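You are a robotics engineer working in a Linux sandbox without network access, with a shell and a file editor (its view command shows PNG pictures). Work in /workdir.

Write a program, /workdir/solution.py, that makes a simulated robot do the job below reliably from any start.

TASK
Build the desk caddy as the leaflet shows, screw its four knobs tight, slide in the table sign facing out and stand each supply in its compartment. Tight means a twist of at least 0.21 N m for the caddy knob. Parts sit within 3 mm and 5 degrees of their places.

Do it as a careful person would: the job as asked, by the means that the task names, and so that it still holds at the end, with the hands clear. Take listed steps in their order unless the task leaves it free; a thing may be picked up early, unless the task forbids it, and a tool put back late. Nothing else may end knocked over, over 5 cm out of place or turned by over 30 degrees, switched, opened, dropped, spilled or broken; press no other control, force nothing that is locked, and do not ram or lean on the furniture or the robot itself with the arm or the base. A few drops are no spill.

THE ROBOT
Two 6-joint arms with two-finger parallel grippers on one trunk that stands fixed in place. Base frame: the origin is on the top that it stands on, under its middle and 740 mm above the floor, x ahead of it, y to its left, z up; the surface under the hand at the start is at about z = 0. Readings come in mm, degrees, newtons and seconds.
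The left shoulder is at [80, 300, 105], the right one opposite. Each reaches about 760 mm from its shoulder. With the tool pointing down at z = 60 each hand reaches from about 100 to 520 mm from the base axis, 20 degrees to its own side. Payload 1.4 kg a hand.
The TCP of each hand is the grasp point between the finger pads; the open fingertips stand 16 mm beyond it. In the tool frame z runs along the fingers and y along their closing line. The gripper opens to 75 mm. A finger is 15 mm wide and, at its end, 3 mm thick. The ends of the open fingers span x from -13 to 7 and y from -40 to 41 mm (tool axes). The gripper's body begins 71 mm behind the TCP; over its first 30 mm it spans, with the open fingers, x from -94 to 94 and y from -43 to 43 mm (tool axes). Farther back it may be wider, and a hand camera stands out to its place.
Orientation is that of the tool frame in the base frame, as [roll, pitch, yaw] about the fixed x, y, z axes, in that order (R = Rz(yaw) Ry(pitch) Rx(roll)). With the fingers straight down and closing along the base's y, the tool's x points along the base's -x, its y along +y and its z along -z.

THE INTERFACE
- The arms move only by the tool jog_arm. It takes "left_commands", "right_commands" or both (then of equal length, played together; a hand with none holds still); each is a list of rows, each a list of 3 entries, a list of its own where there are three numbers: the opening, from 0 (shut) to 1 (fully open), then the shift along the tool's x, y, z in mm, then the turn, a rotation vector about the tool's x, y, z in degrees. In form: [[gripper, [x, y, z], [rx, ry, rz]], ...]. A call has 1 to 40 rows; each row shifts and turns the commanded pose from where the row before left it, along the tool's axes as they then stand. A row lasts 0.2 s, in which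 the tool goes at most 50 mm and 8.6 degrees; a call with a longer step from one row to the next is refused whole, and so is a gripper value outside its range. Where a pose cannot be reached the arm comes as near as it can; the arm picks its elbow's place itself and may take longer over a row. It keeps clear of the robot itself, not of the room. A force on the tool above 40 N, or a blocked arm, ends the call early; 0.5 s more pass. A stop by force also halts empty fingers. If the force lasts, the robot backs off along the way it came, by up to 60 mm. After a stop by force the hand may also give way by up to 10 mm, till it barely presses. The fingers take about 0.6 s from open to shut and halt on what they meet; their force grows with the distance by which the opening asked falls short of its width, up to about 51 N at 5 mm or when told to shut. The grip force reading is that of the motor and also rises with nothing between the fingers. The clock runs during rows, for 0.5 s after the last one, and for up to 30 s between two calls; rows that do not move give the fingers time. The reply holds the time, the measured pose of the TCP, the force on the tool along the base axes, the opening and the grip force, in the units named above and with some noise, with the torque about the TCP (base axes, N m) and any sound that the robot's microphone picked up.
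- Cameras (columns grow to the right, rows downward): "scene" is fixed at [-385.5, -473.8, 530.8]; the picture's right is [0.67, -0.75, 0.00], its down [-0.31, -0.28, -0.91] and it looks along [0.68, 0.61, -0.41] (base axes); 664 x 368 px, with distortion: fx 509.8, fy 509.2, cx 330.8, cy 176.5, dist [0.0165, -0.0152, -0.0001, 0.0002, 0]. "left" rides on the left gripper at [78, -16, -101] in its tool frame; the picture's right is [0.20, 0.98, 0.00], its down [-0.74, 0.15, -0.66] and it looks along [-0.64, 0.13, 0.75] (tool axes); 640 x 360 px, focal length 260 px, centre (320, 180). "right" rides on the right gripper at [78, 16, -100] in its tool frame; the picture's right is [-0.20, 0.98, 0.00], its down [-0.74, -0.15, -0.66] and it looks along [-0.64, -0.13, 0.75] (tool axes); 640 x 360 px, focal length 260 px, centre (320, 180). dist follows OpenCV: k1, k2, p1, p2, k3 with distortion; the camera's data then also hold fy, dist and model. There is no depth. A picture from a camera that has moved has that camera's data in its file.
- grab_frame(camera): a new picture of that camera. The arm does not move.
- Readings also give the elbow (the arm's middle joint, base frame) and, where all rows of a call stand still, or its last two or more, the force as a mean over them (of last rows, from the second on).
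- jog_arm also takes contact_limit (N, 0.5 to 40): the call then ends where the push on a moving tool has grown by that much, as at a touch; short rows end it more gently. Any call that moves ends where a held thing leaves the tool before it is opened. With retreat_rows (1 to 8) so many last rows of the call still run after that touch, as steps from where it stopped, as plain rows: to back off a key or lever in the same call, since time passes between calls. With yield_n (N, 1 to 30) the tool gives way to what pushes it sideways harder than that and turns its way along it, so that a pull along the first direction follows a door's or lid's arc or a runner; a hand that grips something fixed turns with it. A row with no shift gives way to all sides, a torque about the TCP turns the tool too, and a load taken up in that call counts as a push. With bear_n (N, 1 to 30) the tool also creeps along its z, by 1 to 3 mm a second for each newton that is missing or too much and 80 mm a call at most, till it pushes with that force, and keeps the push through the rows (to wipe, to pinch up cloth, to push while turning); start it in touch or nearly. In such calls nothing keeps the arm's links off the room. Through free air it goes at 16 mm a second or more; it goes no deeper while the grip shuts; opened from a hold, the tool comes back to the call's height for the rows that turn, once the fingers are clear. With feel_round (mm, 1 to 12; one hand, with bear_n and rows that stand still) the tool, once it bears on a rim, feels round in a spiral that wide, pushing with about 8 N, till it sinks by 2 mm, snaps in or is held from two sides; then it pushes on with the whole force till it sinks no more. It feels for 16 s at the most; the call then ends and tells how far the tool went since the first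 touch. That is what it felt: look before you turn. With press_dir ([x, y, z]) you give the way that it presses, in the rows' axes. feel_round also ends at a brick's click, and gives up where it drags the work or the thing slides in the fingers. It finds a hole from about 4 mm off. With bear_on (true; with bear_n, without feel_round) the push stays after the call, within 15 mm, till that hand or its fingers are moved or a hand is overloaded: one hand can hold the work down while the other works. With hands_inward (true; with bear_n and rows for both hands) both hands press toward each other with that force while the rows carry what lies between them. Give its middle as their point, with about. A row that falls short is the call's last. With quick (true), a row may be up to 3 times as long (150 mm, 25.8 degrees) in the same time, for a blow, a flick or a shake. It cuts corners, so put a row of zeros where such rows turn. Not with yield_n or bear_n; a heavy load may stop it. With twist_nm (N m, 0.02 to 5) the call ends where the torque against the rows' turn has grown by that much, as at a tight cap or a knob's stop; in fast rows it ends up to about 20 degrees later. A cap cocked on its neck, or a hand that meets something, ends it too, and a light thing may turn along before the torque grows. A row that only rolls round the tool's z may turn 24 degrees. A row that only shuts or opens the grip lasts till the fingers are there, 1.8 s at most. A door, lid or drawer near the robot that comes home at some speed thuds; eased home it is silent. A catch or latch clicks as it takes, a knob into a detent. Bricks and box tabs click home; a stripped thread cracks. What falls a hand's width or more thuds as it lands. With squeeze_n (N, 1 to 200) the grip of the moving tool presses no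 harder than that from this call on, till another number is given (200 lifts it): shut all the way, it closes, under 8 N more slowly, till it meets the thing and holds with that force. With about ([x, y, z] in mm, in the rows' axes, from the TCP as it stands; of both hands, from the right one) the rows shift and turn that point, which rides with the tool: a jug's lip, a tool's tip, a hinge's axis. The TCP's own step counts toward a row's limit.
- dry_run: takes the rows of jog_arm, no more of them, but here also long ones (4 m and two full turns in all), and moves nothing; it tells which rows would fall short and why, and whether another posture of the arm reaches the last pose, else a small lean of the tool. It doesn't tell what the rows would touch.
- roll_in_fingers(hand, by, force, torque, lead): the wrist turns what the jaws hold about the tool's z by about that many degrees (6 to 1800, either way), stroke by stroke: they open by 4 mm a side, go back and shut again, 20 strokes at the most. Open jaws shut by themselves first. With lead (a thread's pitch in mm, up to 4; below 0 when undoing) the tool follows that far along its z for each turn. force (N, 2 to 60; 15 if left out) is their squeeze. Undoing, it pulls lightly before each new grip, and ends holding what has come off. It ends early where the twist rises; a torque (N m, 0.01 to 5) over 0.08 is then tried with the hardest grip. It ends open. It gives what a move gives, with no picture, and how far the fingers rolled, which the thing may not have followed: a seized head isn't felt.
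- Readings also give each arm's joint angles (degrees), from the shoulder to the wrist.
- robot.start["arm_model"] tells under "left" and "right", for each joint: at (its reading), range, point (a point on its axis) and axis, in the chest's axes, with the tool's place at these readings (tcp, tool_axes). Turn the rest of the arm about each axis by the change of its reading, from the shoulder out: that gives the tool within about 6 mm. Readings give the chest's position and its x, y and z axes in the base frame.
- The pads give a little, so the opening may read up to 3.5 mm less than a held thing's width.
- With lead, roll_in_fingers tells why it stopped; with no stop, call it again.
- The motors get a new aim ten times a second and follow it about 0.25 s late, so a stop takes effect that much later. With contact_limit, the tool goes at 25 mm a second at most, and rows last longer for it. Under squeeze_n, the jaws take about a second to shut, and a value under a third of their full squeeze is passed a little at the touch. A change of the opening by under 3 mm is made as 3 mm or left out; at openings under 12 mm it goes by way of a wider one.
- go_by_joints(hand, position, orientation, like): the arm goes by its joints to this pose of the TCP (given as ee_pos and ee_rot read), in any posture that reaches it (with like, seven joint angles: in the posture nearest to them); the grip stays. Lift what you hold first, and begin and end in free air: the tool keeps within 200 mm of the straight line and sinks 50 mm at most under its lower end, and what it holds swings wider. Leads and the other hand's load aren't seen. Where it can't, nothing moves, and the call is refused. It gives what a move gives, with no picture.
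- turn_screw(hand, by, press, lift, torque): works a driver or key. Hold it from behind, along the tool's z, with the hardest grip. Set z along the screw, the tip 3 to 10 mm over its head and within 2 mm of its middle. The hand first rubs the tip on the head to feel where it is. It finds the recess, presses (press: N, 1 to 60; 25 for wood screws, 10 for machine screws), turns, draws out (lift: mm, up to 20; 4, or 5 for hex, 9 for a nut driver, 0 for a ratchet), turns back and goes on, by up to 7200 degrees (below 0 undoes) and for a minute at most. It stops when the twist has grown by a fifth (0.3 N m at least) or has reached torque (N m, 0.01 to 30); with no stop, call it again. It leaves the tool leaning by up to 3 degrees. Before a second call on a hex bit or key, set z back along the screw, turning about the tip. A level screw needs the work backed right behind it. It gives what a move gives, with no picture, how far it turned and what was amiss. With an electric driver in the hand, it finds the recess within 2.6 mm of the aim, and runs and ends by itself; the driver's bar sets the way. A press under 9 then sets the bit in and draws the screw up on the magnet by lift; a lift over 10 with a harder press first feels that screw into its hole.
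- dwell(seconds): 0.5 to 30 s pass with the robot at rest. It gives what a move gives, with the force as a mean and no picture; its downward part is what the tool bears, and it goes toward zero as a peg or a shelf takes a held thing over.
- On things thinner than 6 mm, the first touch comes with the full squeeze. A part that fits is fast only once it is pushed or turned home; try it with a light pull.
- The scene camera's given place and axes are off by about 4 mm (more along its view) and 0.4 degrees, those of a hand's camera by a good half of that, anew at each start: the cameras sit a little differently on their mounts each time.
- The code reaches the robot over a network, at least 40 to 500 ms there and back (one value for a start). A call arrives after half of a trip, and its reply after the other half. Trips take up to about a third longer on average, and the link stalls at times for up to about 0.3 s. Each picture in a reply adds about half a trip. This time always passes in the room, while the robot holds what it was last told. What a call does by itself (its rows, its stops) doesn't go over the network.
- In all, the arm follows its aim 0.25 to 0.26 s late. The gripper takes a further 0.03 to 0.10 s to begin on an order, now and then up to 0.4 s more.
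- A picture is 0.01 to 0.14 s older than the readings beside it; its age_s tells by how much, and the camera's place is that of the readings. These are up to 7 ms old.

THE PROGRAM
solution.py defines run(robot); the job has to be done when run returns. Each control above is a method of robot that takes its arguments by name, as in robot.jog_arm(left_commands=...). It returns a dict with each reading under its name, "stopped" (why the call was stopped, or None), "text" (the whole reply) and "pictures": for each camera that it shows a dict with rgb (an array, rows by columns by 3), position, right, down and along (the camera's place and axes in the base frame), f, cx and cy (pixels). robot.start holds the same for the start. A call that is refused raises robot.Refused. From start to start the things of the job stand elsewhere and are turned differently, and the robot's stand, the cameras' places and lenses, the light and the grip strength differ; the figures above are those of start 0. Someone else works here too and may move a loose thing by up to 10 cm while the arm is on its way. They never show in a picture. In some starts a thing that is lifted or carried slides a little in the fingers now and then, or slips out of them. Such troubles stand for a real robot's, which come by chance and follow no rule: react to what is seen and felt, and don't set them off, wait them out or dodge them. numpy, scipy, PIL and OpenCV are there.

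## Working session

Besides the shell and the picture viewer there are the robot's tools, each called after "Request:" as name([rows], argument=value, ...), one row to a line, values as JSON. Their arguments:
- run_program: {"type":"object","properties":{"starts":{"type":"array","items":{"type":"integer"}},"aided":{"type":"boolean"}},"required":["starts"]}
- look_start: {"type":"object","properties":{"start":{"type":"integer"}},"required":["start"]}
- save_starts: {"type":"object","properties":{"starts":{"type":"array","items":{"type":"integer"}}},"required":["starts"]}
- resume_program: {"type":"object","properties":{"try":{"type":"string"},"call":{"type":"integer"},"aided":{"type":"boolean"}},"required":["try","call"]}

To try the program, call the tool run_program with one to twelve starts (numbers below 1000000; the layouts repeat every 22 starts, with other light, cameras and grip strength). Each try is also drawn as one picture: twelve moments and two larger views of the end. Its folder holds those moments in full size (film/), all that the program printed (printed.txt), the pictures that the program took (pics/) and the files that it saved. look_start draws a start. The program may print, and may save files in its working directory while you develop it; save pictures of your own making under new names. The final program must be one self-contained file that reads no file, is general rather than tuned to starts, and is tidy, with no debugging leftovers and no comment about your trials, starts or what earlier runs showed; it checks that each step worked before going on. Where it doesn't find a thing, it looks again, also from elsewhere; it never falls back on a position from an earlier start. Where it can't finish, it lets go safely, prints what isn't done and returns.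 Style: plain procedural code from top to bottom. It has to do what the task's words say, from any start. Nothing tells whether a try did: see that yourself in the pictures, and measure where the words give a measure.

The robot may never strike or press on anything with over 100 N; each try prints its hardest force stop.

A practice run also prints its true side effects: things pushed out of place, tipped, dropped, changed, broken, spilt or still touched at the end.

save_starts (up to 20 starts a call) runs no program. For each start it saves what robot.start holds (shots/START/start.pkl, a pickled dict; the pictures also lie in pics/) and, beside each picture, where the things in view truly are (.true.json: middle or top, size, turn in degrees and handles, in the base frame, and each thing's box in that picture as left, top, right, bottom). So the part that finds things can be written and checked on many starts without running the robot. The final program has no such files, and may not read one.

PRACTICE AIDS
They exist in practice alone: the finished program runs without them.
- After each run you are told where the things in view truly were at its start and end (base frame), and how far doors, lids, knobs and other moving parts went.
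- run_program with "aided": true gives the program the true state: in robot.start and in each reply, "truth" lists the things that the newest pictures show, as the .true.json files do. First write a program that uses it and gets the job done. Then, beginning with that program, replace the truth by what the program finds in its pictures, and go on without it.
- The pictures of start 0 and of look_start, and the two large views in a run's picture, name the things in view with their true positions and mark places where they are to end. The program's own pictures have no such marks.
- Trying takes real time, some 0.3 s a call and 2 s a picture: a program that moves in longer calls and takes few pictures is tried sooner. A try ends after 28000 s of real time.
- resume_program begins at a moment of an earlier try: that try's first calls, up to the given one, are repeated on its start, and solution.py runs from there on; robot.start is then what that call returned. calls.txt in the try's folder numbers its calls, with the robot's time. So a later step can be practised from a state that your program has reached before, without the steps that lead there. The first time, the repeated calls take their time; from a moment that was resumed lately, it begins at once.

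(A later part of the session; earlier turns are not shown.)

```bash
cd /workdir && wc -l src/* && cat src/i_skills.py
```

```text
   150 src/a_geometry.py
   104 src/b_models.py
   118 src/bb_kinds.py
   231 src/c_vision.py
   379 src/d_motion.py
   334 src/e_looking.py
    77 src/f_survey.py
   185 src/g_finding.py
   300 src/h_planning.py
   387 src/i_skills.py
    98 src/z_main.py
  2363 total
# ---------------------------------------------------------------- taking and letting go

AT_GRASP = [2.2, 2.2, 2.2, 2, 2, 2.5]


def shows(job, view, thing, span):
    """Fits a standing thing to this view, looking wider if need be; tells whether it is there."""
    return locate(job, view, thing, span, 6) or locate(job, view, thing, 48, 3)


def see(job, view, thing, span=6):
    if not shows(job, view, thing, span):
        thing["state"] = "lost"
        raise RuntimeError(f"the {thing['name']} is not where it was")


def see_held(job, view):
    thing = job["held"][view["hand"]]
    if not locate_in_hand(job, view, thing):
        raise RuntimeError(f"the {thing['name']} does not sit in the fingers as it should")


def reach_round(job, hand, thing, grasp, part):
    """Brings the open fingers to this grasp, guided by the camera; gives up if the thing stands otherwise than planned."""
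    planned, lags = thing["pose"], []
    before = backed_off(job, hand, planned @ grasp, part["standoff"])
    short = inv(planned) @ backed_off(job, hand, planned @ grasp, SHORT)
    job["opening"][hand] = part["thickness"] + WAY_IN
    travel(job, hand, joints_to_reach(job, hand, before))
    for attempt in range(8):
        view = look(job, hand)
        see(job, view, thing, 6 if attempt else 28)
        at = thing["pose"] @ grasp
        if not is_near(planned, thing["pose"], 10):
            move_straight(job, hand, before)
            return False
        way = joints_to_reach(job, hand, np.array([thing["pose"] @ short, at, drawn_up(job, hand, at, thing)]))
        if not attempt and not would_follow(job, hand, way):
            job["failed at"][hand].append(way[1])
            return False
        miss = offset(thing["pose"] @ short, view["tool"])
        note("reach miss", miss)
        if (np.abs(miss) < np.array([1.8, 1.5, 4, 1.3, 1.3, 1.3]) * (1 + attempt / 8)).all():
            move_straight(job, hand, at @ inv(view["tool"]) @ true_pose(job, hand, job["aim"][hand]), 8, 3)
            if settle(job, hand, at, AT_GRASP):
                return True
            break
        approach(job, hand, thing["pose"] @ short, lags, -8 * at[:3, Z])
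    raise RuntimeError(f"the hand does not settle over the {thing['name']}")


def shut_on(job, hand, thickness, squeeze=200):
    """Shuts the fingers; tells whether they hold something of this thickness."""
    set_opening(job, hand, 0, rest=6, squeeze_n=squeeze)
    width = job["reading"][hand + "_gripper_width"]
    note("width", width, thickness)
    return max(1.2, thickness - 4) < width < thickness + 2.5


def take(job, hand, thing, grasp):
    """Picks up a standing thing, unless the hand has it already; tells whether it stood and is held as planned."""
    if job["held"][hand]:
        return True
    if not reach_round(job, hand, thing, grasp, thing):
        return False
    view = look(job, hand)
    locate(job, view, thing)
    note("at grasp", offset(thing["pose"] @ grasp, view["tool"]))
    if not shut_on(job, hand, thing["thickness"] + askew(thing, grasp) / 6, 10 if askew(thing, grasp) > 3 else thing["squeeze"]):
        raise RuntimeError(f"the fingers missed the {thing['name']}")
    grip = flat_grip(flattened(thing, grasp), inv(thing["pose"]) @ view["tool"])
    thing.update({"state": "held", "grip": grip, "flat grip": grip, "fits": [], "taken at": thing["pose"], "tries": 0})
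    job["held"][hand] = thing
    start = true_pose(job, hand, job["aim"][hand])
    move_straight(job, hand, eased(job, hand, raised(start, LIFT), start[Z, 3], -1), 8)
    move_straight(job, hand, drawn_up(job, hand, start, thing), 8, squeeze_n=thing["squeeze"])
    see_held(job, look(job, hand))
    return is_near(grip, thing["grip"], 8)


def note_sag(job, hand):
    """Notes how far the free hand hangs under its aim."""
    job["sag"] = -held_up(job, hand)


def open_up(job, hand, thickness):
    """Takes the push off and opens the fingers a little."""
    carry_on(job, hand, [0, 0, held_up(job, hand) + job["sag"]])
    set_opening(job, hand, thickness + WAY_OUT, rest=3)


def let_go(job, hand):
    thing = job["held"][hand]
    open_up(job, hand, thing["thickness"])
    job["held"][hand], thing["state"] = None, "lost"
    carry_on(job, hand, [0, 0, 45], mm=12)


def set_down(job, hand, spot):
    """Puts the held thing on the table, or back in its rack."""
    thing, lags = job["held"][hand], []
    travel(job, hand, joints_to_reach(job, hand, raised(spot, 40) @ inv(thing["grip"])))
    for _ in range(3):
        see_held(job, look(job, hand))
        approach(job, hand, raised(spot, 12 + 6 * thing["rack"]) @ inv(thing["grip"]), lags, [0, 0, 10])
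    note_sag(job, hand)
    if not thing["rack"]:
        carry_on(job, hand, [0, 0, (spot - true_pose(job, hand) @ thing["grip"])[Z, 3] - 5], mm=4)
    elif not slide_down(job, hand, inv(job["caddy"]["pose"]) @ spot, 18, 0, 5):
        raise RuntimeError(f"the {thing['name']} does not go back into its rack")
    let_go(job, hand)
    thing.update(state="loose", pose=spot, rest=thing["rests"][int(spot[Z, Z] < 0.5)])
    see(job, look(job, hand), thing, 12)


def relay(job, hand, thing, grasp, spot):
    if take(job, hand, thing, grasp):
        set_down(job, hand, spot)


def slide_caddy(job, hand, part, grasp, goal):
    """Slides and turns the caddy on the table by one of its parts."""
    caddy = job["caddy"]
    if not reach_round(job, hand, caddy, grasp, part):
        return
    note_sag(job, hand)
    shut_on(job, hand, part["thickness"])
    path, aim = slide_path(caddy["pose"], goal), true_pose(job, hand, job["aim"][hand])
    drive(job, hand, joints_to_reach(job, hand, path @ inv(caddy["pose"]) @ aim))
    caddy["pose"] = levelled(true_pose(job, hand) @ inv(grasp), np.eye(4))
    open_up(job, hand, part["thickness"])
    carry_on(job, hand, [0, 0, 50], mm=12)
    see(job, look(job, hand), caddy, 16)


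# ---------------------------------------------------------------- putting things into the caddy

SEARCH = [(0, 0), (0, 0), (0, 0.8), (0, -0.8), (0.8, 0), (-0.8, 0), (0.8, 1.4), (-0.8, -1.4)]


def from_seat(job, hand, seat, q=None):
    """How far the held thing is from its seat in the caddy, along and about the seat's axes."""
    return offset(job["caddy"]["pose"] @ seat, true_pose(job, hand, q) @ job["held"][hand]["grip"])


def line_up(job, hand, place, lags):
    """Brings the held thing to this place over the caddy, guided by the camera."""
    thing, caddy = job["held"][hand], job["caddy"]
    for attempt in range(10):
        approach(job, hand, caddy["pose"] @ place @ inv(thing["grip"]), lags, [0, 0, 10])
        view = look(job, hand)
        see(job, view, caddy)
        see_held(job, view)
        miss = from_seat(job, hand, place)
        note("line up miss", miss)
        if (np.abs(miss) < np.array([0.9, 0.8, 2.5, 0.9, 0.9, 0.7 if has_heading(thing) else 9]) * (1 + attempt / 6)).all():
            return note_sag(job, hand)
    raise RuntimeError(f"the {thing['name']} does not settle over its seat")


def lower_to(job, hand, seat, height):
    """Leads the held thing toward this height over its seat; tells how high it has come to rest."""
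    carry_on(job, hand, [0, 0, height - from_seat(job, hand, seat, job["aim"][hand])[Z] + job["sag"]], mm=4)
    note("lower", height, from_seat(job, hand, seat), job["reading"][hand + "_wrist_force"])
    return from_seat(job, hand, seat)[Z]


def jiggle(job, hand, seat, size):
    """Shifts and turns the held thing a little each way, to free it from an edge."""
    frame, start = job["caddy"]["pose"] @ seat, true_pose(job, hand, job["aim"][hand])
    steps = size * np.array([(1, 0, 0), (0, 1, 0.4), (-1, 0, 0), (0, -1, -0.4), (0.7, 0.7, -0.4), (-0.7, -0.7, 0.4), (0.3, 0.3, 0), (0, 0, 0)])
    drive(job, hand, joints_to_reach(job, hand, np.array([frame @ upright(x, y, 0, yaw) @ inv(frame) @ start for x, y, yaw in steps])))
    note("jiggle", from_seat(job, hand, seat))
    return from_seat(job, hand, seat)[Z]


def slide_down(job, hand, seat, start, end, slack):
    """Leads the held thing down between two heights, freeing it where it catches; tells whether it got there."""
    for height in np.linspace(start, end, int((start - end) / 9) + 2)[1:]:
        reached = lower_to(job, hand, seat, height - 3 * (height == end))
        allowed = height + (slack if height == end else max(slack, 3.5))
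        for size in (1.3, 2.5, 4):
            if reached > allowed:
                reached = jiggle(job, hand, seat, size)
        if reached > allowed:
            return False
    return True


def enter_level(job, hand, seat, lags, _):
    entry = job["held"][hand]["entry"]
    line_up(job, hand, raised(seat, entry + 3), lags)
    return lower_to(job, hand, seat, entry - 7) < entry - 3.5


def enter_by_corner(job, hand, seat, lags, end):
    """Dips one corner of a plate into its groove, pushes it home there and brings the other corner down."""
    plate = job["held"][hand]
    half, mouth = plate["model"]["bounds"][1][X], raised(seat, plate["entry"])

    def place(x, y, z, slant, yaw):
        tilt = end * slant * np.degrees(np.arcsin(4 / half))
        return mouth @ pose([end * (half + x), y, z], spin(Z, yaw) @ spin(Y, tilt)) @ pose([-end * half, 0, 0])

    def lead(*keys):
        """Leads the plate through these places; tells the heights of its two corners over the mouth."""
        places = [place(*k) for a, b in zip(keys, keys[1:]) for k in np.linspace(a, b, int(np.abs(np.subtract(a, b)).max() / 1.5) + 3)[1:]]
        tools = job["caddy"]["pose"] @ np.array(places) @ inv(plate["grip"])
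        drive(job, hand, joints_to_reach(job, hand, tools) + usual_lag(lags))
        corners = apply(inv(job["caddy"]["pose"] @ mouth) @ true_pose(job, hand) @ plate["grip"], np.outer([end, -end], [half, 0, 0]))
        note("corners", corners[0, X] * end - half, corners[:, Y], corners[:, Z], job["reading"][hand + "_wrist_force"])
        return corners[:, Z]

    over, dipped, level = (-1.8, 0, 3, 1, 0), (-1.8, 0, -5.5, 1, 0), (2.5, 0, -6, 0, 0)
    line_up(job, hand, place(*over), lags)
    if lead(over, dipped)[0] > -3 and lead(dipped, (-1.8, 3, -5.5, 1, 0), (-1.8, -3, -5.5, 1, 0), dipped)[0] > -3:
        return False
    if lead(dipped, (3, 0, -6, 1, 0), level).max() > -3:
        lead(level, (2.5, 0, -6, 0, 2.2), (2.5, 0, -6, 0, -2.2), level)
    return lead(level, (0, 0, -9, 0, 0)).max() < -3.5


def insert(job, hand, seat):
    """Feels for the mouth of the seat and slides the held thing in."""
    thing, lags = job["held"][hand], []
    for attempt, (x, y) in enumerate(SEARCH):
        enter = enter_by_corner if thing["rack"] else enter_level
        if (enter(job, hand, seat @ upright(x, y), lags, (-1) ** attempt)
                and slide_down(job, hand, seat, thing["entry"] - 9, thing["release"], thing["slack"] + 0.4 * attempt)):
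            return
        lower_to(job, hand, seat, thing["entry"] + 12)
    raise RuntimeError(f"the {thing['name']} does not go in")


def is_seated(job, view, thing, place):
    """Tells whether the view shows the thing at this place in the caddy."""
    expected = job["caddy"]["pose"] @ place
    bodies = [dict(thing, pose=expected)] + scene(job, view, dict(thing, pose=expected))[1:]
    share = fit(view, bodies, [1, 1, 4, 1, 1, 1 if has_heading(thing) else 1e-3], stages=ROUGH_TO_FINE[1:])
    miss = offset(expected, bodies[0]["pose"])
    note("seated", thing["name"], share, colour_share(view, bodies), miss)
    return share > 0.3 and colour_match(view, bodies, share) > 0.3 and np.abs(miss).max() < 4.5


def check_seated(job, hand, thing, place):
    """Looks whether the thing that was let go sits at this place in the caddy, also from other sides."""
    view = look(job, hand)
    for _ in range(3):
        if shows(job, view, job["caddy"], 12) and is_seated(job, view, thing, place):
            return
        view, = look_over(job, hand, apply(job["caddy"]["pose"], CADDY_OUTLINE), 1, [view]) or [view]
    raise RuntimeError(f"the {thing['name']} does not sit in its seat")


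def build_in(job, thing, seat, state):
    thing.update(state=state, seat=seat)
    job["caddy"]["model"] = joined([(BASE, np.eye(4))] + [(t["model"], t["seat"]) for t in job["things"] if is_in(t)])


def build(job, hand, thing, grasp, seat):
    """Takes a thing, puts it into its seat and checks that it is there."""
    caddy, threaded = job["caddy"], bool(thing["swing"])
    if not take(job, hand, thing, grasp):
        return
    travel(job, hand, joints_to_reach(job, hand, caddy["pose"] @ raised(seat, waiting_height(job, thing)) @ inv(thing["grip"])))
    planned, grip = caddy["pose"], thing["grip"]
    view = look(job, hand)
    see(job, view, caddy, 16)
    see_held(job, view)
    if not (is_near(planned, caddy["pose"], 15) and is_near(grip, thing["grip"], 8)):
        return
    checkpoint(job, "over the seat " + thing["name"])
    thing["tries"] += 1
    move_straight(job, hand, caddy["pose"] @ raised(seat, thing["entry"] + 16) @ inv(thing["grip"]), 15)
    (start_thread if threaded else insert)(job, hand, seat)
    let_go(job, hand)
    check_seated(job, hand, thing, raised(seat, THREAD * threaded))
    build_in(job, thing, seat, "started" if threaded else "built")


# ---------------------------------------------------------------- screwing the knobs

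THREAD, PULL, FREE_TURNS, MOST_TURNS = 6.0, 11, 5.6, 9
IDLE_TWIST, SNUG, TIGHT, JAMMED = 0.08, 0.12, 0.29, 0.4
AT_KNOB = [2.2, 2.2, 1.5, 2, 2, 4]


def twist_on(job, hand):
    return job["reading"][hand + "_moment"][Z]


def turn_round(job, hand, start, angles, force=0, middle=np.zeros(3), **options):
    """Turns the aim from start through these clockwise angles round a point of the tool; tells whether a twist ended that."""
    axis = pose(apply(start, middle))
    path = pressing(job, hand, axis @ pose(R=spin(Z, -angles)) @ inv(axis) @ start, force)
    grown = drive(job, hand, path[np.minimum.accumulate(may_take(hand, path, job["reading"][hand + "_gripper_width"], 2))], **options)
    note("turn", angles[-1], grown, twist_on(job, hand), job["reading"][hand + "_wrist_force"], job["reading"][hand + "_gripper_width"], (inv(job["caddy"]["pose"]) @ true_pose(job, hand))[Z, 3] - RIM - 0.6, job["reading"][hand + "_moment"][:2], np.cross((job["caddy"]["pose"] - start)[:3, 3], [0, 0, force * 0.0006])[:2], offset(start, true_pose(job, hand)))
    return grown


def angles_up_to(degrees, step):
    return np.linspace(0, degrees, int(degrees / step + 1.99))


def comes_along(job, hand, seat):
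    """Pulls lightly at the held knob; tells whether the caddy rises with it, or at least is not seen to stay."""
    caddy, knob = job["caddy"], job["held"][hand]
    for pull in (PULL, 2 * PULL):
        lower_to(job, hand, seat, THREAD + pull)
        view, fits = look(job, hand), []
        for rise in (0, pull / 2):
            seen = dict(caddy, pose=raised(caddy["pose"], rise))
            share = fit(view, [seen] + scene(job, view, caddy)[1:], [4, 4, 8, 3, 3, 3])
            fits.append((share, offset(seen["pose"] @ seat, knob["pose"])[Z]))
        note("pull", np.array(fits).ravel())
        if max(fits)[0] < 0.45 or max(fits)[1] < THREAD + pull / 2:
            return True
    return False


def start_thread(job, hand, seat):
    """Sets the knob on its stud, gives it a first turn and tries whether the thread has caught."""
    knob = job["held"][hand]
    line_up(job, hand, raised(seat, knob["entry"] + 4), [])
    lower_to(job, hand, seat, THREAD - 4)
    jiggle(job, hand, seat, 1.8)
    knob.update(state="threaded", seat=seat, turned=-knob["swing"][-1], idle=[IDLE_TWIST], twists=[0], pulls=0)
    turn_round(job, hand, true_pose(job, hand, job["aim"][hand]), angles_up_to(knob["turned"], STROKE_STEP)[1:], middle=knob["grip"][:3, 3])
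    if not comes_along(job, hand, seat):
        knob["state"] = "held"
        raise RuntimeError("the knob's thread has not caught")
    lower_to(job, hand, seat, THREAD - 1)


def is_tight(knob):
    """Whether the knob has borne enough twist; a little less will do once it has been pulled at several times."""
    twists = sorted(knob["twists"])
    return max(np.mean(twists[-3:]), twists[-1] - 0.06) > TIGHT - 0.02 * np.clip(knob["pulls"] - 2, 0, 2)


def pull_tight(job, hand, knob, start):
    """Turns a snug knob on in small steps and notes the twist beyond that of idle turning; tells whether it is snug indeed."""
    idle = max(IDLE_TWIST, np.median(knob["idle"]))
    for step in range(10):
        turn_round(job, hand, start, 3.5 * (step + np.array([0, 0.5, 1])), min(15 + knob["pulls"], PRESS))
        knob["twists"].append(twist_on(job, hand) - idle)
        if is_tight(knob):
            break
    note("PULLED", np.array(knob["twists"][-step - 1:]), idle)
    snug = max(knob["twists"][-step - 1:]) > SNUG
    knob["pulls"] += snug
    return snug


def tighten(job, hand, knob, grasps):
    """Turns a knob through these grasps, stroke by stroke, till it is snug, and then pulls it tight."""
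    caddy, stroke, snug = job["caddy"], STROKE_STEP * (len(grasps) - 1), knob["pulls"] > 0
    if not reach_round(job, hand, caddy, grasps[0], knob):
        return
    while settle(job, hand, caddy["pose"] @ grasps[0], AT_KNOB):
        if knob["turned"] > MOST_TURNS * 360:
            raise RuntimeError("the knob does not come tight")
        if not shut_on(job, hand, knob["thickness"]):
            build_in(job, knob, None, "lost")
            raise RuntimeError("the knob is not on its stud")
        start = true_pose(job, hand, job["aim"][hand])
        if snug:
            snug = pull_tight(job, hand, knob, start)
        elif knob["turned"] + stroke < FREE_TURNS * 360:
            snug = turn_round(job, hand, start, angles_up_to(stroke, 3 * STROKE_STEP), 4, quick=True, twist_nm=JAMMED)
            knob["idle"].append(twist_on(job, hand))
        else:
            turn_round(job, hand, start, np.zeros(1), 11)
            snug = turn_round(job, hand, start, angles_up_to(stroke, STROKE_STEP)[1:], 11, twist_nm=SNUG)
        angle = wrap(yaw_of(start @ inv(true_pose(job, hand))) - 150) + 150
        knob["turned"] += max(30, angle)
        move_straight(job, hand, turned(start, -angle), 12, 8, rest=0)
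        job["opening"][hand] = knob["thickness"] + WAY_IN + 8
        if is_tight(knob):
            knob["state"] = "built"
            drive(job, hand, [], rest=3)
            break
        back = np.r_[[angle] * 3, np.linspace(angle, 0, int(abs(angle) / 22) + 2)]
        drive(job, hand, joints_to_reach(job, hand, raised(turned(start, -back), 1)), quick=True)
        see(job, look(job, hand), caddy, 12)
    carry_on(job, hand, [0, 0, 45], mm=12)
    see(job, look(job, hand), caddy, 12)
```

```bash
cd /workdir && cat src/d_motion.py
```

```text
# ---------------------------------------------------------------- where the hands really are

def read_pose(reading, hand):
    return pose(reading[hand + "_ee_pos"], Rotation.from_euler("xyz", reading[hand + "_ee_rot"], degrees=True).as_matrix())


def motor_joints(job, hand):
    return joints_for(hand, read_pose(job["reading"], hand))


def arm_error(x):
    """How a real arm differs from its readings: the pose of its stand, its joints' offsets and a bend at its hand."""
    return pose(x[6:9], spin(X, x[11]) @ spin(Y, x[12])), x[:6], pose(R=spin(X, x[9]) @ spin(Y, x[10]))


def true_pose(job, hand, q=None):
    """The fingers' real pose at these motor readings, or at the present ones."""
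    stand, offsets, bend = job["error"][hand]
    return stand @ tool_at(hand, (motor_joints(job, hand) if q is None else q) + offsets) @ bend


def joints_to_reach(job, hand, T):
    """The motor readings at which the fingers really have the pose T."""
    stand, offsets, bend = job["error"][hand]
    return joints_for(hand, inv(stand) @ T @ inv(bend)) - offsets


def held_up(job, hand):
    """How far the hand is above its aim."""
    return (true_pose(job, hand) - true_pose(job, hand, job["aim"][hand]))[Z, 3]


def other(hand):
    return "left" if hand == "right" else "right"


# ---------------------------------------------------------------- keeping clear

FINGER_BALLS = np.array([(3, 1.5, 13, 3), (-5, 1.5, 7, 3), (4, 2.5, 2, 4), (-15, 2, 0, 4), (2, 3, -12, 6), (-12, 3, -12, 6),
                         (-24, 2, -12, 6), (0, 6, -28, 9), (-18, 5, -28, 9), (-37, 4, -28, 8), (0, 10, -47, 13),
                         (-26, 8, -47, 12), (-52, 6, -50, 12), (2, 13, -60, 14), (-34, 11, -62, 14),
                         (-68, 8, -62, 13), (-85, 8, -67, 12)])
BODY_BALLS = np.array([(x, y, -90, 24) for x in (-70, -38, -4) for y in (-20, 20)] + [(-44, 0, -125, 45), (40, 0, -112, 16)])
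LINK_RADII = np.array([20, 34, 40] + [44] * 9)
MAST_BALLS = np.array([(0, 0, 5, 52), (0, 0, 55, 38)] + [(-0.34 * (z - 60), 0, z, 28) for z in range(90, 620, 30)])
COLUMN_BALLS = np.array([(60, y, z, 38) for y in (-300, 300) for z in (15, 45, 75, 105)])
FINGER_ZONES = np.array([(-3, 0, 9, 8), (-10, -8, -20, 24)])
HAND_ZONES = np.array([(-48, 0, -92, 65), (-46, 0, -150, 48), (80, -19, -109, 18)])
FIXED_ZONES = np.array([(66, y, 36, 37) for y in (-375, -225, 225, 375)] + [(59, y, 72, 45) for y in (-300, 300)]
                       + [(-2, 0, 29, 53), (-7, 0, 50, 47)] + [(-0.34 * (z - 55), 0, z, 32) for z in range(90, 400, 35)])
SHOULDER_ZONES = np.array([(-13, 0, -12, 57)])
UPPER_ARM_ZONES = np.array([(9, 0, 35, 40), (0, 0, 89, 38), (-19, 0, 159, 52), (0, 0, 230, 36)])
PARKED = np.array([-15, -30, 85, 75, 90, 0.0])
LEAFLET_SLOPE, LEAFLET_HEIGHT, WRIST_OFF_AXIS = 0.4, 290, 65
NEAREST_LEAFLET, NEAREST_WALL = 400, 570
OVER_EVERYTHING, OVER_CLUTTER, BLOCKED = 145, 65, 100


def on_both_fingers(balls, width):
    return np.vstack([balls * [1, side, 1, 1] + [0, side * width / 2, 0, 0] for side in (1, -1)])


def arm_balls(job, hand, q, width):
    """Centres and radii of balls that cover the hand, and of balls that cover the arm's links."""
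    joints = arm_chain(hand, q)[0]
    local = np.vstack([on_both_fingers(FINGER_BALLS, width), BODY_BALLS, [*apply(job["mount"][hand], np.array([0, 0, -10])), 28]])
    links = joints[:1] + [a + (b - a) * k / count for a, b, count in zip(joints, joints[1:], (5, 5, 1)) for k in range(1, count + 1)]
    return (apply(true_pose(job, hand, q), local[:, :3]), local[:, 3]), (np.stack(links, -2), LINK_RADII)


def gap_to_thing(thing, centres, radii):
    """For each row of balls, the least gap to the thing."""
    model, local = thing["model"], apply(inv(thing["pose"]), centres.reshape(-1, 3)).T[:, None].copy()
    x, y, radius, bottom, top, _ = model["cylinders"].T[..., None]
    beyond_boxes = np.maximum(model["low"].T[..., None] - local, local - model["high"].T[..., None])
    beyond_cylinders = np.stack([np.hypot(local[X] - x, local[Y] - y) - radius, np.maximum(bottom - local[Z], local[Z] - top)])
    gaps = [np.sqrt(np.square(np.maximum(d, 0)).sum(0)) + np.minimum(d.max(0), 0) for d in (beyond_boxes, beyond_cylinders)]
    return (np.vstack(gaps).min(0).reshape(centres.shape[:-1]) - radii).min(-1)


def gap_to_balls(centres, radii, other_centres, other_radii):
    distance = np.sqrt(sum(np.square(centres[..., None, :, k] - other_centres[..., :, None, k]) for k in (X, Y, Z)))
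    return ((distance - np.reshape(other_radii, (-1, 1))).min(-2) - radii).min(-1)


def gap_to_zones(hand, q, width):
    """The gap by the robot's own rule, which keeps wide zones round its hand clear of those round its other parts."""
    own = np.vstack([on_both_fingers(FINGER_ZONES, width), HAND_ZONES * [1, SIDE[hand], 1, 1]])
    centres = apply(tool_at(hand, q), own[:, :3])
    elbow_room = 150.5 + 0.23 * q[..., 1] - q[..., 2]
    gaps = [3 * elbow_room, gap_to_balls(centres, own[:, 3], FIXED_ZONES[:, :3], FIXED_ZONES[:, 3])]
    for arm, angles in ((hand, q), (other(hand), PARKED)):
        shoulder = pose(arm_root(arm), spin(Z, -SIDE[arm] * angles[..., 0])) @ pose([SHOULDER_OUT, 0, 0])
        for frame, zones in ((shoulder, SHOULDER_ZONES), (shoulder @ pose(R=spin(Y, angles[..., 1])), UPPER_ARM_ZONES)):
            gaps.append(gap_to_balls(centres, own[:, 3], apply(frame, zones[:, :3]), zones[:, 3]))
    return np.min(gaps, 0)


def gap_to_room(job, centres, radii):
    """Clearance from the leaflets that lean at the far side of the table and from the walls."""
    x, y, z = np.moveaxis(centres, -1, 0)
    front, (right, left) = np.interp(y, *job["far edge"]), job["side edges"]
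    leaflet = np.maximum((front + LEAFLET_SLOPE * z - x) / np.hypot(1, LEAFLET_SLOPE), z - LEAFLET_HEIGHT)
    return (np.minimum.reduce([leaflet, job["back wall"] - x, left - y, y - right]) - radii).min(-1)


def gap_to_fixtures(job, centres, radii):
    """Clearance from the room and from the camera's mast."""
    return np.minimum(gap_to_room(job, centres, radii), gap_to_balls(centres, radii, MAST_BALLS[:, :3], MAST_BALLS[:, 3]))


def gap_to_things(job, centres, radii, ignore=None):
    """For each row of balls, the least gap to what stands on the table."""
    gap = np.full(len(centres), 999.0)
    for thing in standing_things(job) + job["racks"]:
        near = np.linalg.norm(centres - thing["pose"][:3, 3], axis=-1) - radii < 190
        rows, columns = near.any(1), near.any(0)
        if rows.any() and thing is not ignore:
            gap[rows] = np.minimum(gap[rows], gap_to_thing(thing, centres[rows][:, columns], radii[columns] + thing["margin"]))
    return gap


def clearance(job, hand, q, width, load=None, ignore=None):
    """For each row of q, the least gap from the arm and its load to anything else, and their least height."""
    (centres, radii), (links, link_radii) = arm_balls(job, hand, q, width)
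    if load:
        carried = apply(true_pose(job, hand, q) @ load["grip"], load["model"]["points"][::3])
        centres, radii = np.concatenate([centres, carried], -2), np.r_[radii, np.zeros(carried.shape[-2])]
    lowest = (centres[..., Z] - radii).min(-1)
    gaps = [gap_to_balls(centres, radii, COLUMN_BALLS[:, :3], COLUMN_BALLS[:, 3]),
            gap_to_balls(centres, radii, links[..., :5, :], 22), gap_to_zones(hand, q, width) + min(2 * job["troubles"] - 2, 6),
            ((links[..., -1, :] - arm_root(hand)) * spin(Z, -SIDE[hand] * q[..., 0])[..., X]).sum(-1) - WRIST_OFF_AXIS]
    centres, radii = np.concatenate([centres, links], -2), np.r_[radii, link_radii]
    gaps += [gap_to_fixtures(job, centres, radii), gap_to_things(job, centres, radii, ignore)]
    for their_centres, their_radii in arm_balls(job, other(hand), PARKED, 75):
        gaps.append(gap_to_balls(centres, radii, their_centres[::2], their_radii[::2] + 20 * (their_centres[::2, Z] > 200)))
    return np.nan_to_num([np.min(gaps, 0), lowest], nan=-999)


def standing_things(job):
    """What stands on the table by itself; parts that are built in belong to the caddy's shape."""
    return [t for t in job["things"] if t["state"] == "loose"]


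# ---------------------------------------------------------------- moving

FRICTION = np.array([0.2, 0.42, 0.47, 0.38, 0.35, 0.3])
DEGREES_PER_NM = np.array([0.72, 0.72, 0.72, 5.7, 5.7, 5.7])


def friction_at(q):
    """By how many degrees each joint trails its motor; at the shoulder that grows with the reach."""
    return FRICTION + [0, max(0.55 * np.sin(np.radians(q[1])), -0.25), 0, 0, 0, 0]


def pressing(job, hand, tools, force):
    """The aims with which the hand, held by a knob in these poses, presses down on the caddy with this force.

    It leans toward the caddy's middle, since the caddy turns easily while the load is on one corner.
    """
    q, point = joints_to_reach(job, hand, tools), 0.4 * tools[:, None] + 0.6 * job["caddy"]["pose"]
    point[..., Z, 3] = tools[:, None, Z, 3]
    nudged = true_pose(job, hand, q[:, None] + np.degrees(0.001) * np.eye(6)) @ inv(tools[:, None]) @ point
    return q + force * (point - nudged)[..., Z, 3] * DEGREES_PER_NM


def rows_through(job, hand, postures):
    poses, opening = tool_at(hand, postures), float(np.clip(job["opening"][hand] / 75, 0, 1))
    return [[opening, step[:3].tolist(), step[3:].tolist()] for step in map(offset, poses[:-1], poses[1:])]


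def motor_path(job, hand, path, haste=1):
    """What the motors are told so that the joints follow this path: each is kept ahead by its friction."""
    aim, lead = job["aim"][hand], job["lead"][hand]
    sent = [aim + lead]
    for q in path:
        aim, lead = q, np.clip(lead + 10 * (q - aim), -friction_at(q), friction_at(q))
        sent.extend(joint_path(hand, sent[-1], aim + lead, 49 * haste, 8.4 * haste))
    return sent, aim, lead


def drive(job, hand, path, rest=1, **options):
    """Leads the arm through these joint angles and lets it come to rest.

    Returns whether a twist that was asked for ended the move; any other stop is a mishap.
    """
    sent, aim, lead = motor_path(job, hand, path, 3 if "quick" in options else 1)
    rows = rows_through(job, hand, sent + sent[-1:] * rest)
    for first in range(0, len(rows), 40):
        job["reading"] = job["robot"].jog_arm(**{hand + "_commands": rows[first:first + 40]}, **options)
        stop = job["reading"]["stopped"] or "out of reach" in job["reading"]["text"] and "a pose is out of reach"
        if stop:
            job["aim"][hand], job["lead"][hand], job["aim known"][hand] = motor_joints(job, hand), np.zeros(6), False
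            if "twist_nm" in options and ("twist" in stop or "torque" in stop):
                return True
            raise RuntimeError(stop.split(";")[0])
    job["aim"][hand], job["lead"][hand] = aim, lead
    return False


def renew_aim(job, hand):
    """Tells the motors outright where to be: at the start and after a stop their aim is known only roughly."""
    q = np.clip(job["aim"][hand], LOWEST, HIGHEST)
    T = tool_at(hand, q)
    job["reading"] = job["robot"].go_by_joints(hand=hand, position=T[:3, 3].tolist(), like=np.insert(q, 2, 0).tolist(),
                                               orientation=Rotation.from_matrix(T[:3, :3]).as_euler("xyz", degrees=True).tolist())
    job["aim"][hand], job["lead"][hand], job["aim known"][hand] = q, np.zeros(6), True


def would_follow(job, hand, path):
    """Asks the robot whether the arm would follow this path, without meeting the robot itself."""
    sent = np.array(motor_path(job, hand, path)[0])
    postures = sent[np.linspace(0, len(sent) - 1, min(len(sent), 41)).round().astype(int)]
    return "fall short" not in job["robot"].dry_run(**{hand + "_commands": rows_through(job, hand, postures)})["text"]


def joint_path(hand, start, end, mm=42, degrees=7.5):
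    """Joint angles from start to end, in even steps no longer than given."""
    fine = tool_at(hand, np.linspace(start, end, 13))
    steps = offset(fine[:-1], fine[1:]) * 12
    count = max(np.linalg.norm(steps[:, :3], axis=1).max() / mm, np.linalg.norm(steps[:, 3:], axis=1).max() / degrees)
    return np.linspace(start, end, int(count) + 2)[1:]


def straight_path(job, hand, start, end, mm=30, degrees=6):
    """Motor angles that lead the fingers straight from one real pose to another."""
    step = offset(start, end)
    count = int(max(np.linalg.norm(step[:3]) / mm, np.linalg.norm(step[3:]) / degrees)) + 1
    return joints_to_reach(job, hand, between(start, end, count))


def move_straight(job, hand, goal, mm=30, degrees=6, **options):
    path = straight_path(job, hand, true_pose(job, hand, job["aim"][hand]), goal, mm, degrees)
    if joint_room(path).min() < -7:
        raise RuntimeError("a pose is out of reach")
    drive(job, hand, np.clip(path, LOWEST + 0.5, HIGHEST - 0.5), **options)


def lifted(hand, q, height, inward):
    """A posture with the wrist higher and nearer to the arm's root; the hand tilts outward as far as it has to."""
    T = tool_at(hand, q)
    wrist = apply(T, WRIST_IN_TOOL)
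    out = (wrist - arm_root(hand)) * [1, 1, 0]
    reach = np.linalg.norm(out)
    goal = wrist + [0, 0, height] - out / reach * min(inward, reach - 170)
    for tilt in range(0, 70, 5):
        R = Rotation.from_rotvec(np.cross(out / reach, [0, 0, 1]) * tilt, degrees=True).as_matrix() @ T[:3, :3]
        higher = joints_for(hand, pose(goal - R @ WRIST_IN_TOOL, R))
        if joint_room(higher) > min(3.0, joint_room(q)):
            return higher
    return q


def path_through(hand, stops, *steps):
    return np.vstack([joint_path(hand, a, b, *steps) for a, b in zip(stops, stops[1:])])


def risk_of(job, hand, stops):
    """How much room the way through these postures lacks: 0 if it is wide and high, under 1 if it is wide.

    From BLOCKED on it may not be taken. Near its ends no more room is asked for than the ends have.
    """
    fine = np.vstack([stops[0], path_through(hand, stops, 15, 5)])
    places, width = tool_at(hand, fine)[:, :3, 3], max(job["opening"][hand], job["reading"][hand + "_gripper_width"])
    from_ends = np.linalg.norm(places[:, None] - places[[0, -1]], axis=2)
    gaps, heights = clearance(job, hand, fine, width, job["held"][hand])

    def lack(room, wanted, less, growth):
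        return np.maximum(np.minimum(wanted, (room[[0, -1]] - less + growth * from_ends).min(1)) - room, 0)

    missing, narrow = lack(gaps, 6, 2, 0.1) + lack(heights, job["floor"], 4, 0.4), lack(gaps, 22, 2, 0.1)
    return (missing.any() * BLOCKED + 4 * (missing.max() + missing.mean()) + narrow.any() + narrow.max() + narrow.mean()
            + lack(heights, OVER_EVERYTHING, 4, 0.4).any() / 2)


def eased_way(job, hand, stops):
    """The risk and the stops of a way with more room, found by shifting those between its ends by chance."""
    stops = np.array([stops[0]] + [(a * (2 - k) + b * k) / 2 for a, b in zip(stops, stops[1:]) for k in (1, 2)])
    risk = risk_of(job, hand, stops)
    for spread in [4, 9, 20] * 45:
        first, last = np.sort(job["random"].integers(1, len(stops) - 1, 2))
        other_stops, shift = stops.copy(), job["random"].normal(0, spread, 6) * (job["random"].random(6) < 0.5)
        other_stops[first:last + 1] = np.clip(stops[first:last + 1] + shift, LOWEST + 3, HIGHEST - 3)
        other_risk = risk_of(job, hand, other_stops)
        if other_risk < risk:
            risk, stops = other_risk, other_stops
        if risk < 1:
            break
    return risk, stops


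def free_ways(job, hand, start, end):
    """Stops for ways between two postures that keep clear of everything, those with the most room first."""
    ways = []
    for height, inward in ((0, 0), (40, 0), (80, 0), (130, 0), (80, 100), (180, 60), (130, 200), (40, -70), (130, -70), (220, 300)):
        stops = [start, lifted(hand, start, height, inward), lifted(hand, end, height, inward), end] if height else [start, end]
        ways.append((risk_of(job, hand, stops), stops))
        if ways[-1][0] == 0:
            yield stops
    ways.sort(key=lambda way: way[0])
    yield from [stops for risk, stops in ways if 0 < risk < 1]
    for risk, stops in (eased_way(job, hand, stops) for risk, stops in [way for way in ways if way[0] >= 1][:3]):
        note("eased way", risk)
        if risk < BLOCKED:
            yield stops


def travel_if_free(job, hand, q):
    """Takes the arm through free air to this posture, with the other one parked; tells whether there was a way."""
    if not job["aim known"][hand]:
        renew_aim(job, hand)
    for stops in free_ways(job, hand, job["aim"][hand], q):
        path = path_through(hand, stops)
        if job["at work"] == other(hand):
            park(job, other(hand))
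        if would_follow(job, hand, path):
            job["at work"] = hand
            drive(job, hand, path)
            return True
    return False


def travel(job, hand, q):
    if not travel_if_free(job, hand, q):
        job["failed at"][hand].append(q)
        raise RuntimeError("there is no free way")


def set_opening(job, hand, width, **options):
    job["opening"][hand] = width
    drive(job, hand, [], **options)


def park(job, hand):
    travel(job, hand, PARKED)
    job["at work"] = None


def usual_lag(lags):
    return np.mean([lag for lag, _ in lags[-4:]], 0)


def approach(job, hand, goal, lags, back):
    """Backs off and comes to the goal with every joint under way in the direction that it will keep.

    The joints then end with much the same lag behind the aim each time; lags collects it.
    """
    q = joints_to_reach(job, hand, goal)
    run_up = joints_to_reach(job, hand, pose(back) @ goal) - q
    sense = lags[0][1] if lags else np.where(run_up < 0, -1, 1)
    q = q + (usual_lag(lags) if lags else 0)
    away = q + sense * np.maximum(np.abs(run_up), 0.7)
    if not min(joint_room(q), joint_room(away)) > -1:
        raise RuntimeError("a pose is out of reach")
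    drive(job, hand, np.vstack([joint_path(hand, job["aim"][hand], away, 25, 5), [away], joint_path(hand, away, q, 3, 0.8)]))
    lags.append((job["aim"][hand] - motor_joints(job, hand), sense))
    note("lag", lags[-1][0] * -sense, (true_pose(job, hand, q) - true_pose(job, hand))[:3, 3])
    if np.linalg.norm((true_pose(job, hand, q) - true_pose(job, hand))[:3, 3]) > 14:
        raise RuntimeError("something is in the hand's way")


def settle(job, hand, goal, allowed):
    """Corrects the aim a little till the fingers are this near to the goal; tells whether they came near."""
    for _ in range(5):
        miss = np.abs(offset(goal, true_pose(job, hand)))
        note("settle", offset(goal, true_pose(job, hand)))
        if (miss < allowed).all() or held_up(job, hand) > 7 or not is_near(goal, true_pose(job, hand, job["aim"][hand]), 14):
            break
        move = joints_to_reach(job, hand, goal) - motor_joints(job, hand)
        drive(job, hand, joint_path(hand, job["aim"][hand], job["aim"][hand] + move * (np.abs(move) > 0.08), 4, 3))
    return (np.abs(offset(goal, true_pose(job, hand))) < 2 * np.array(allowed)).all()


def carry_on(job, hand, shift, mm=8, **options):
    """Moves the aim straight on by this shift in the room's axes."""
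    start = true_pose(job, hand, job["aim"][hand])
    move_straight(job, hand, pose(shift) @ start, mm, **options)
```

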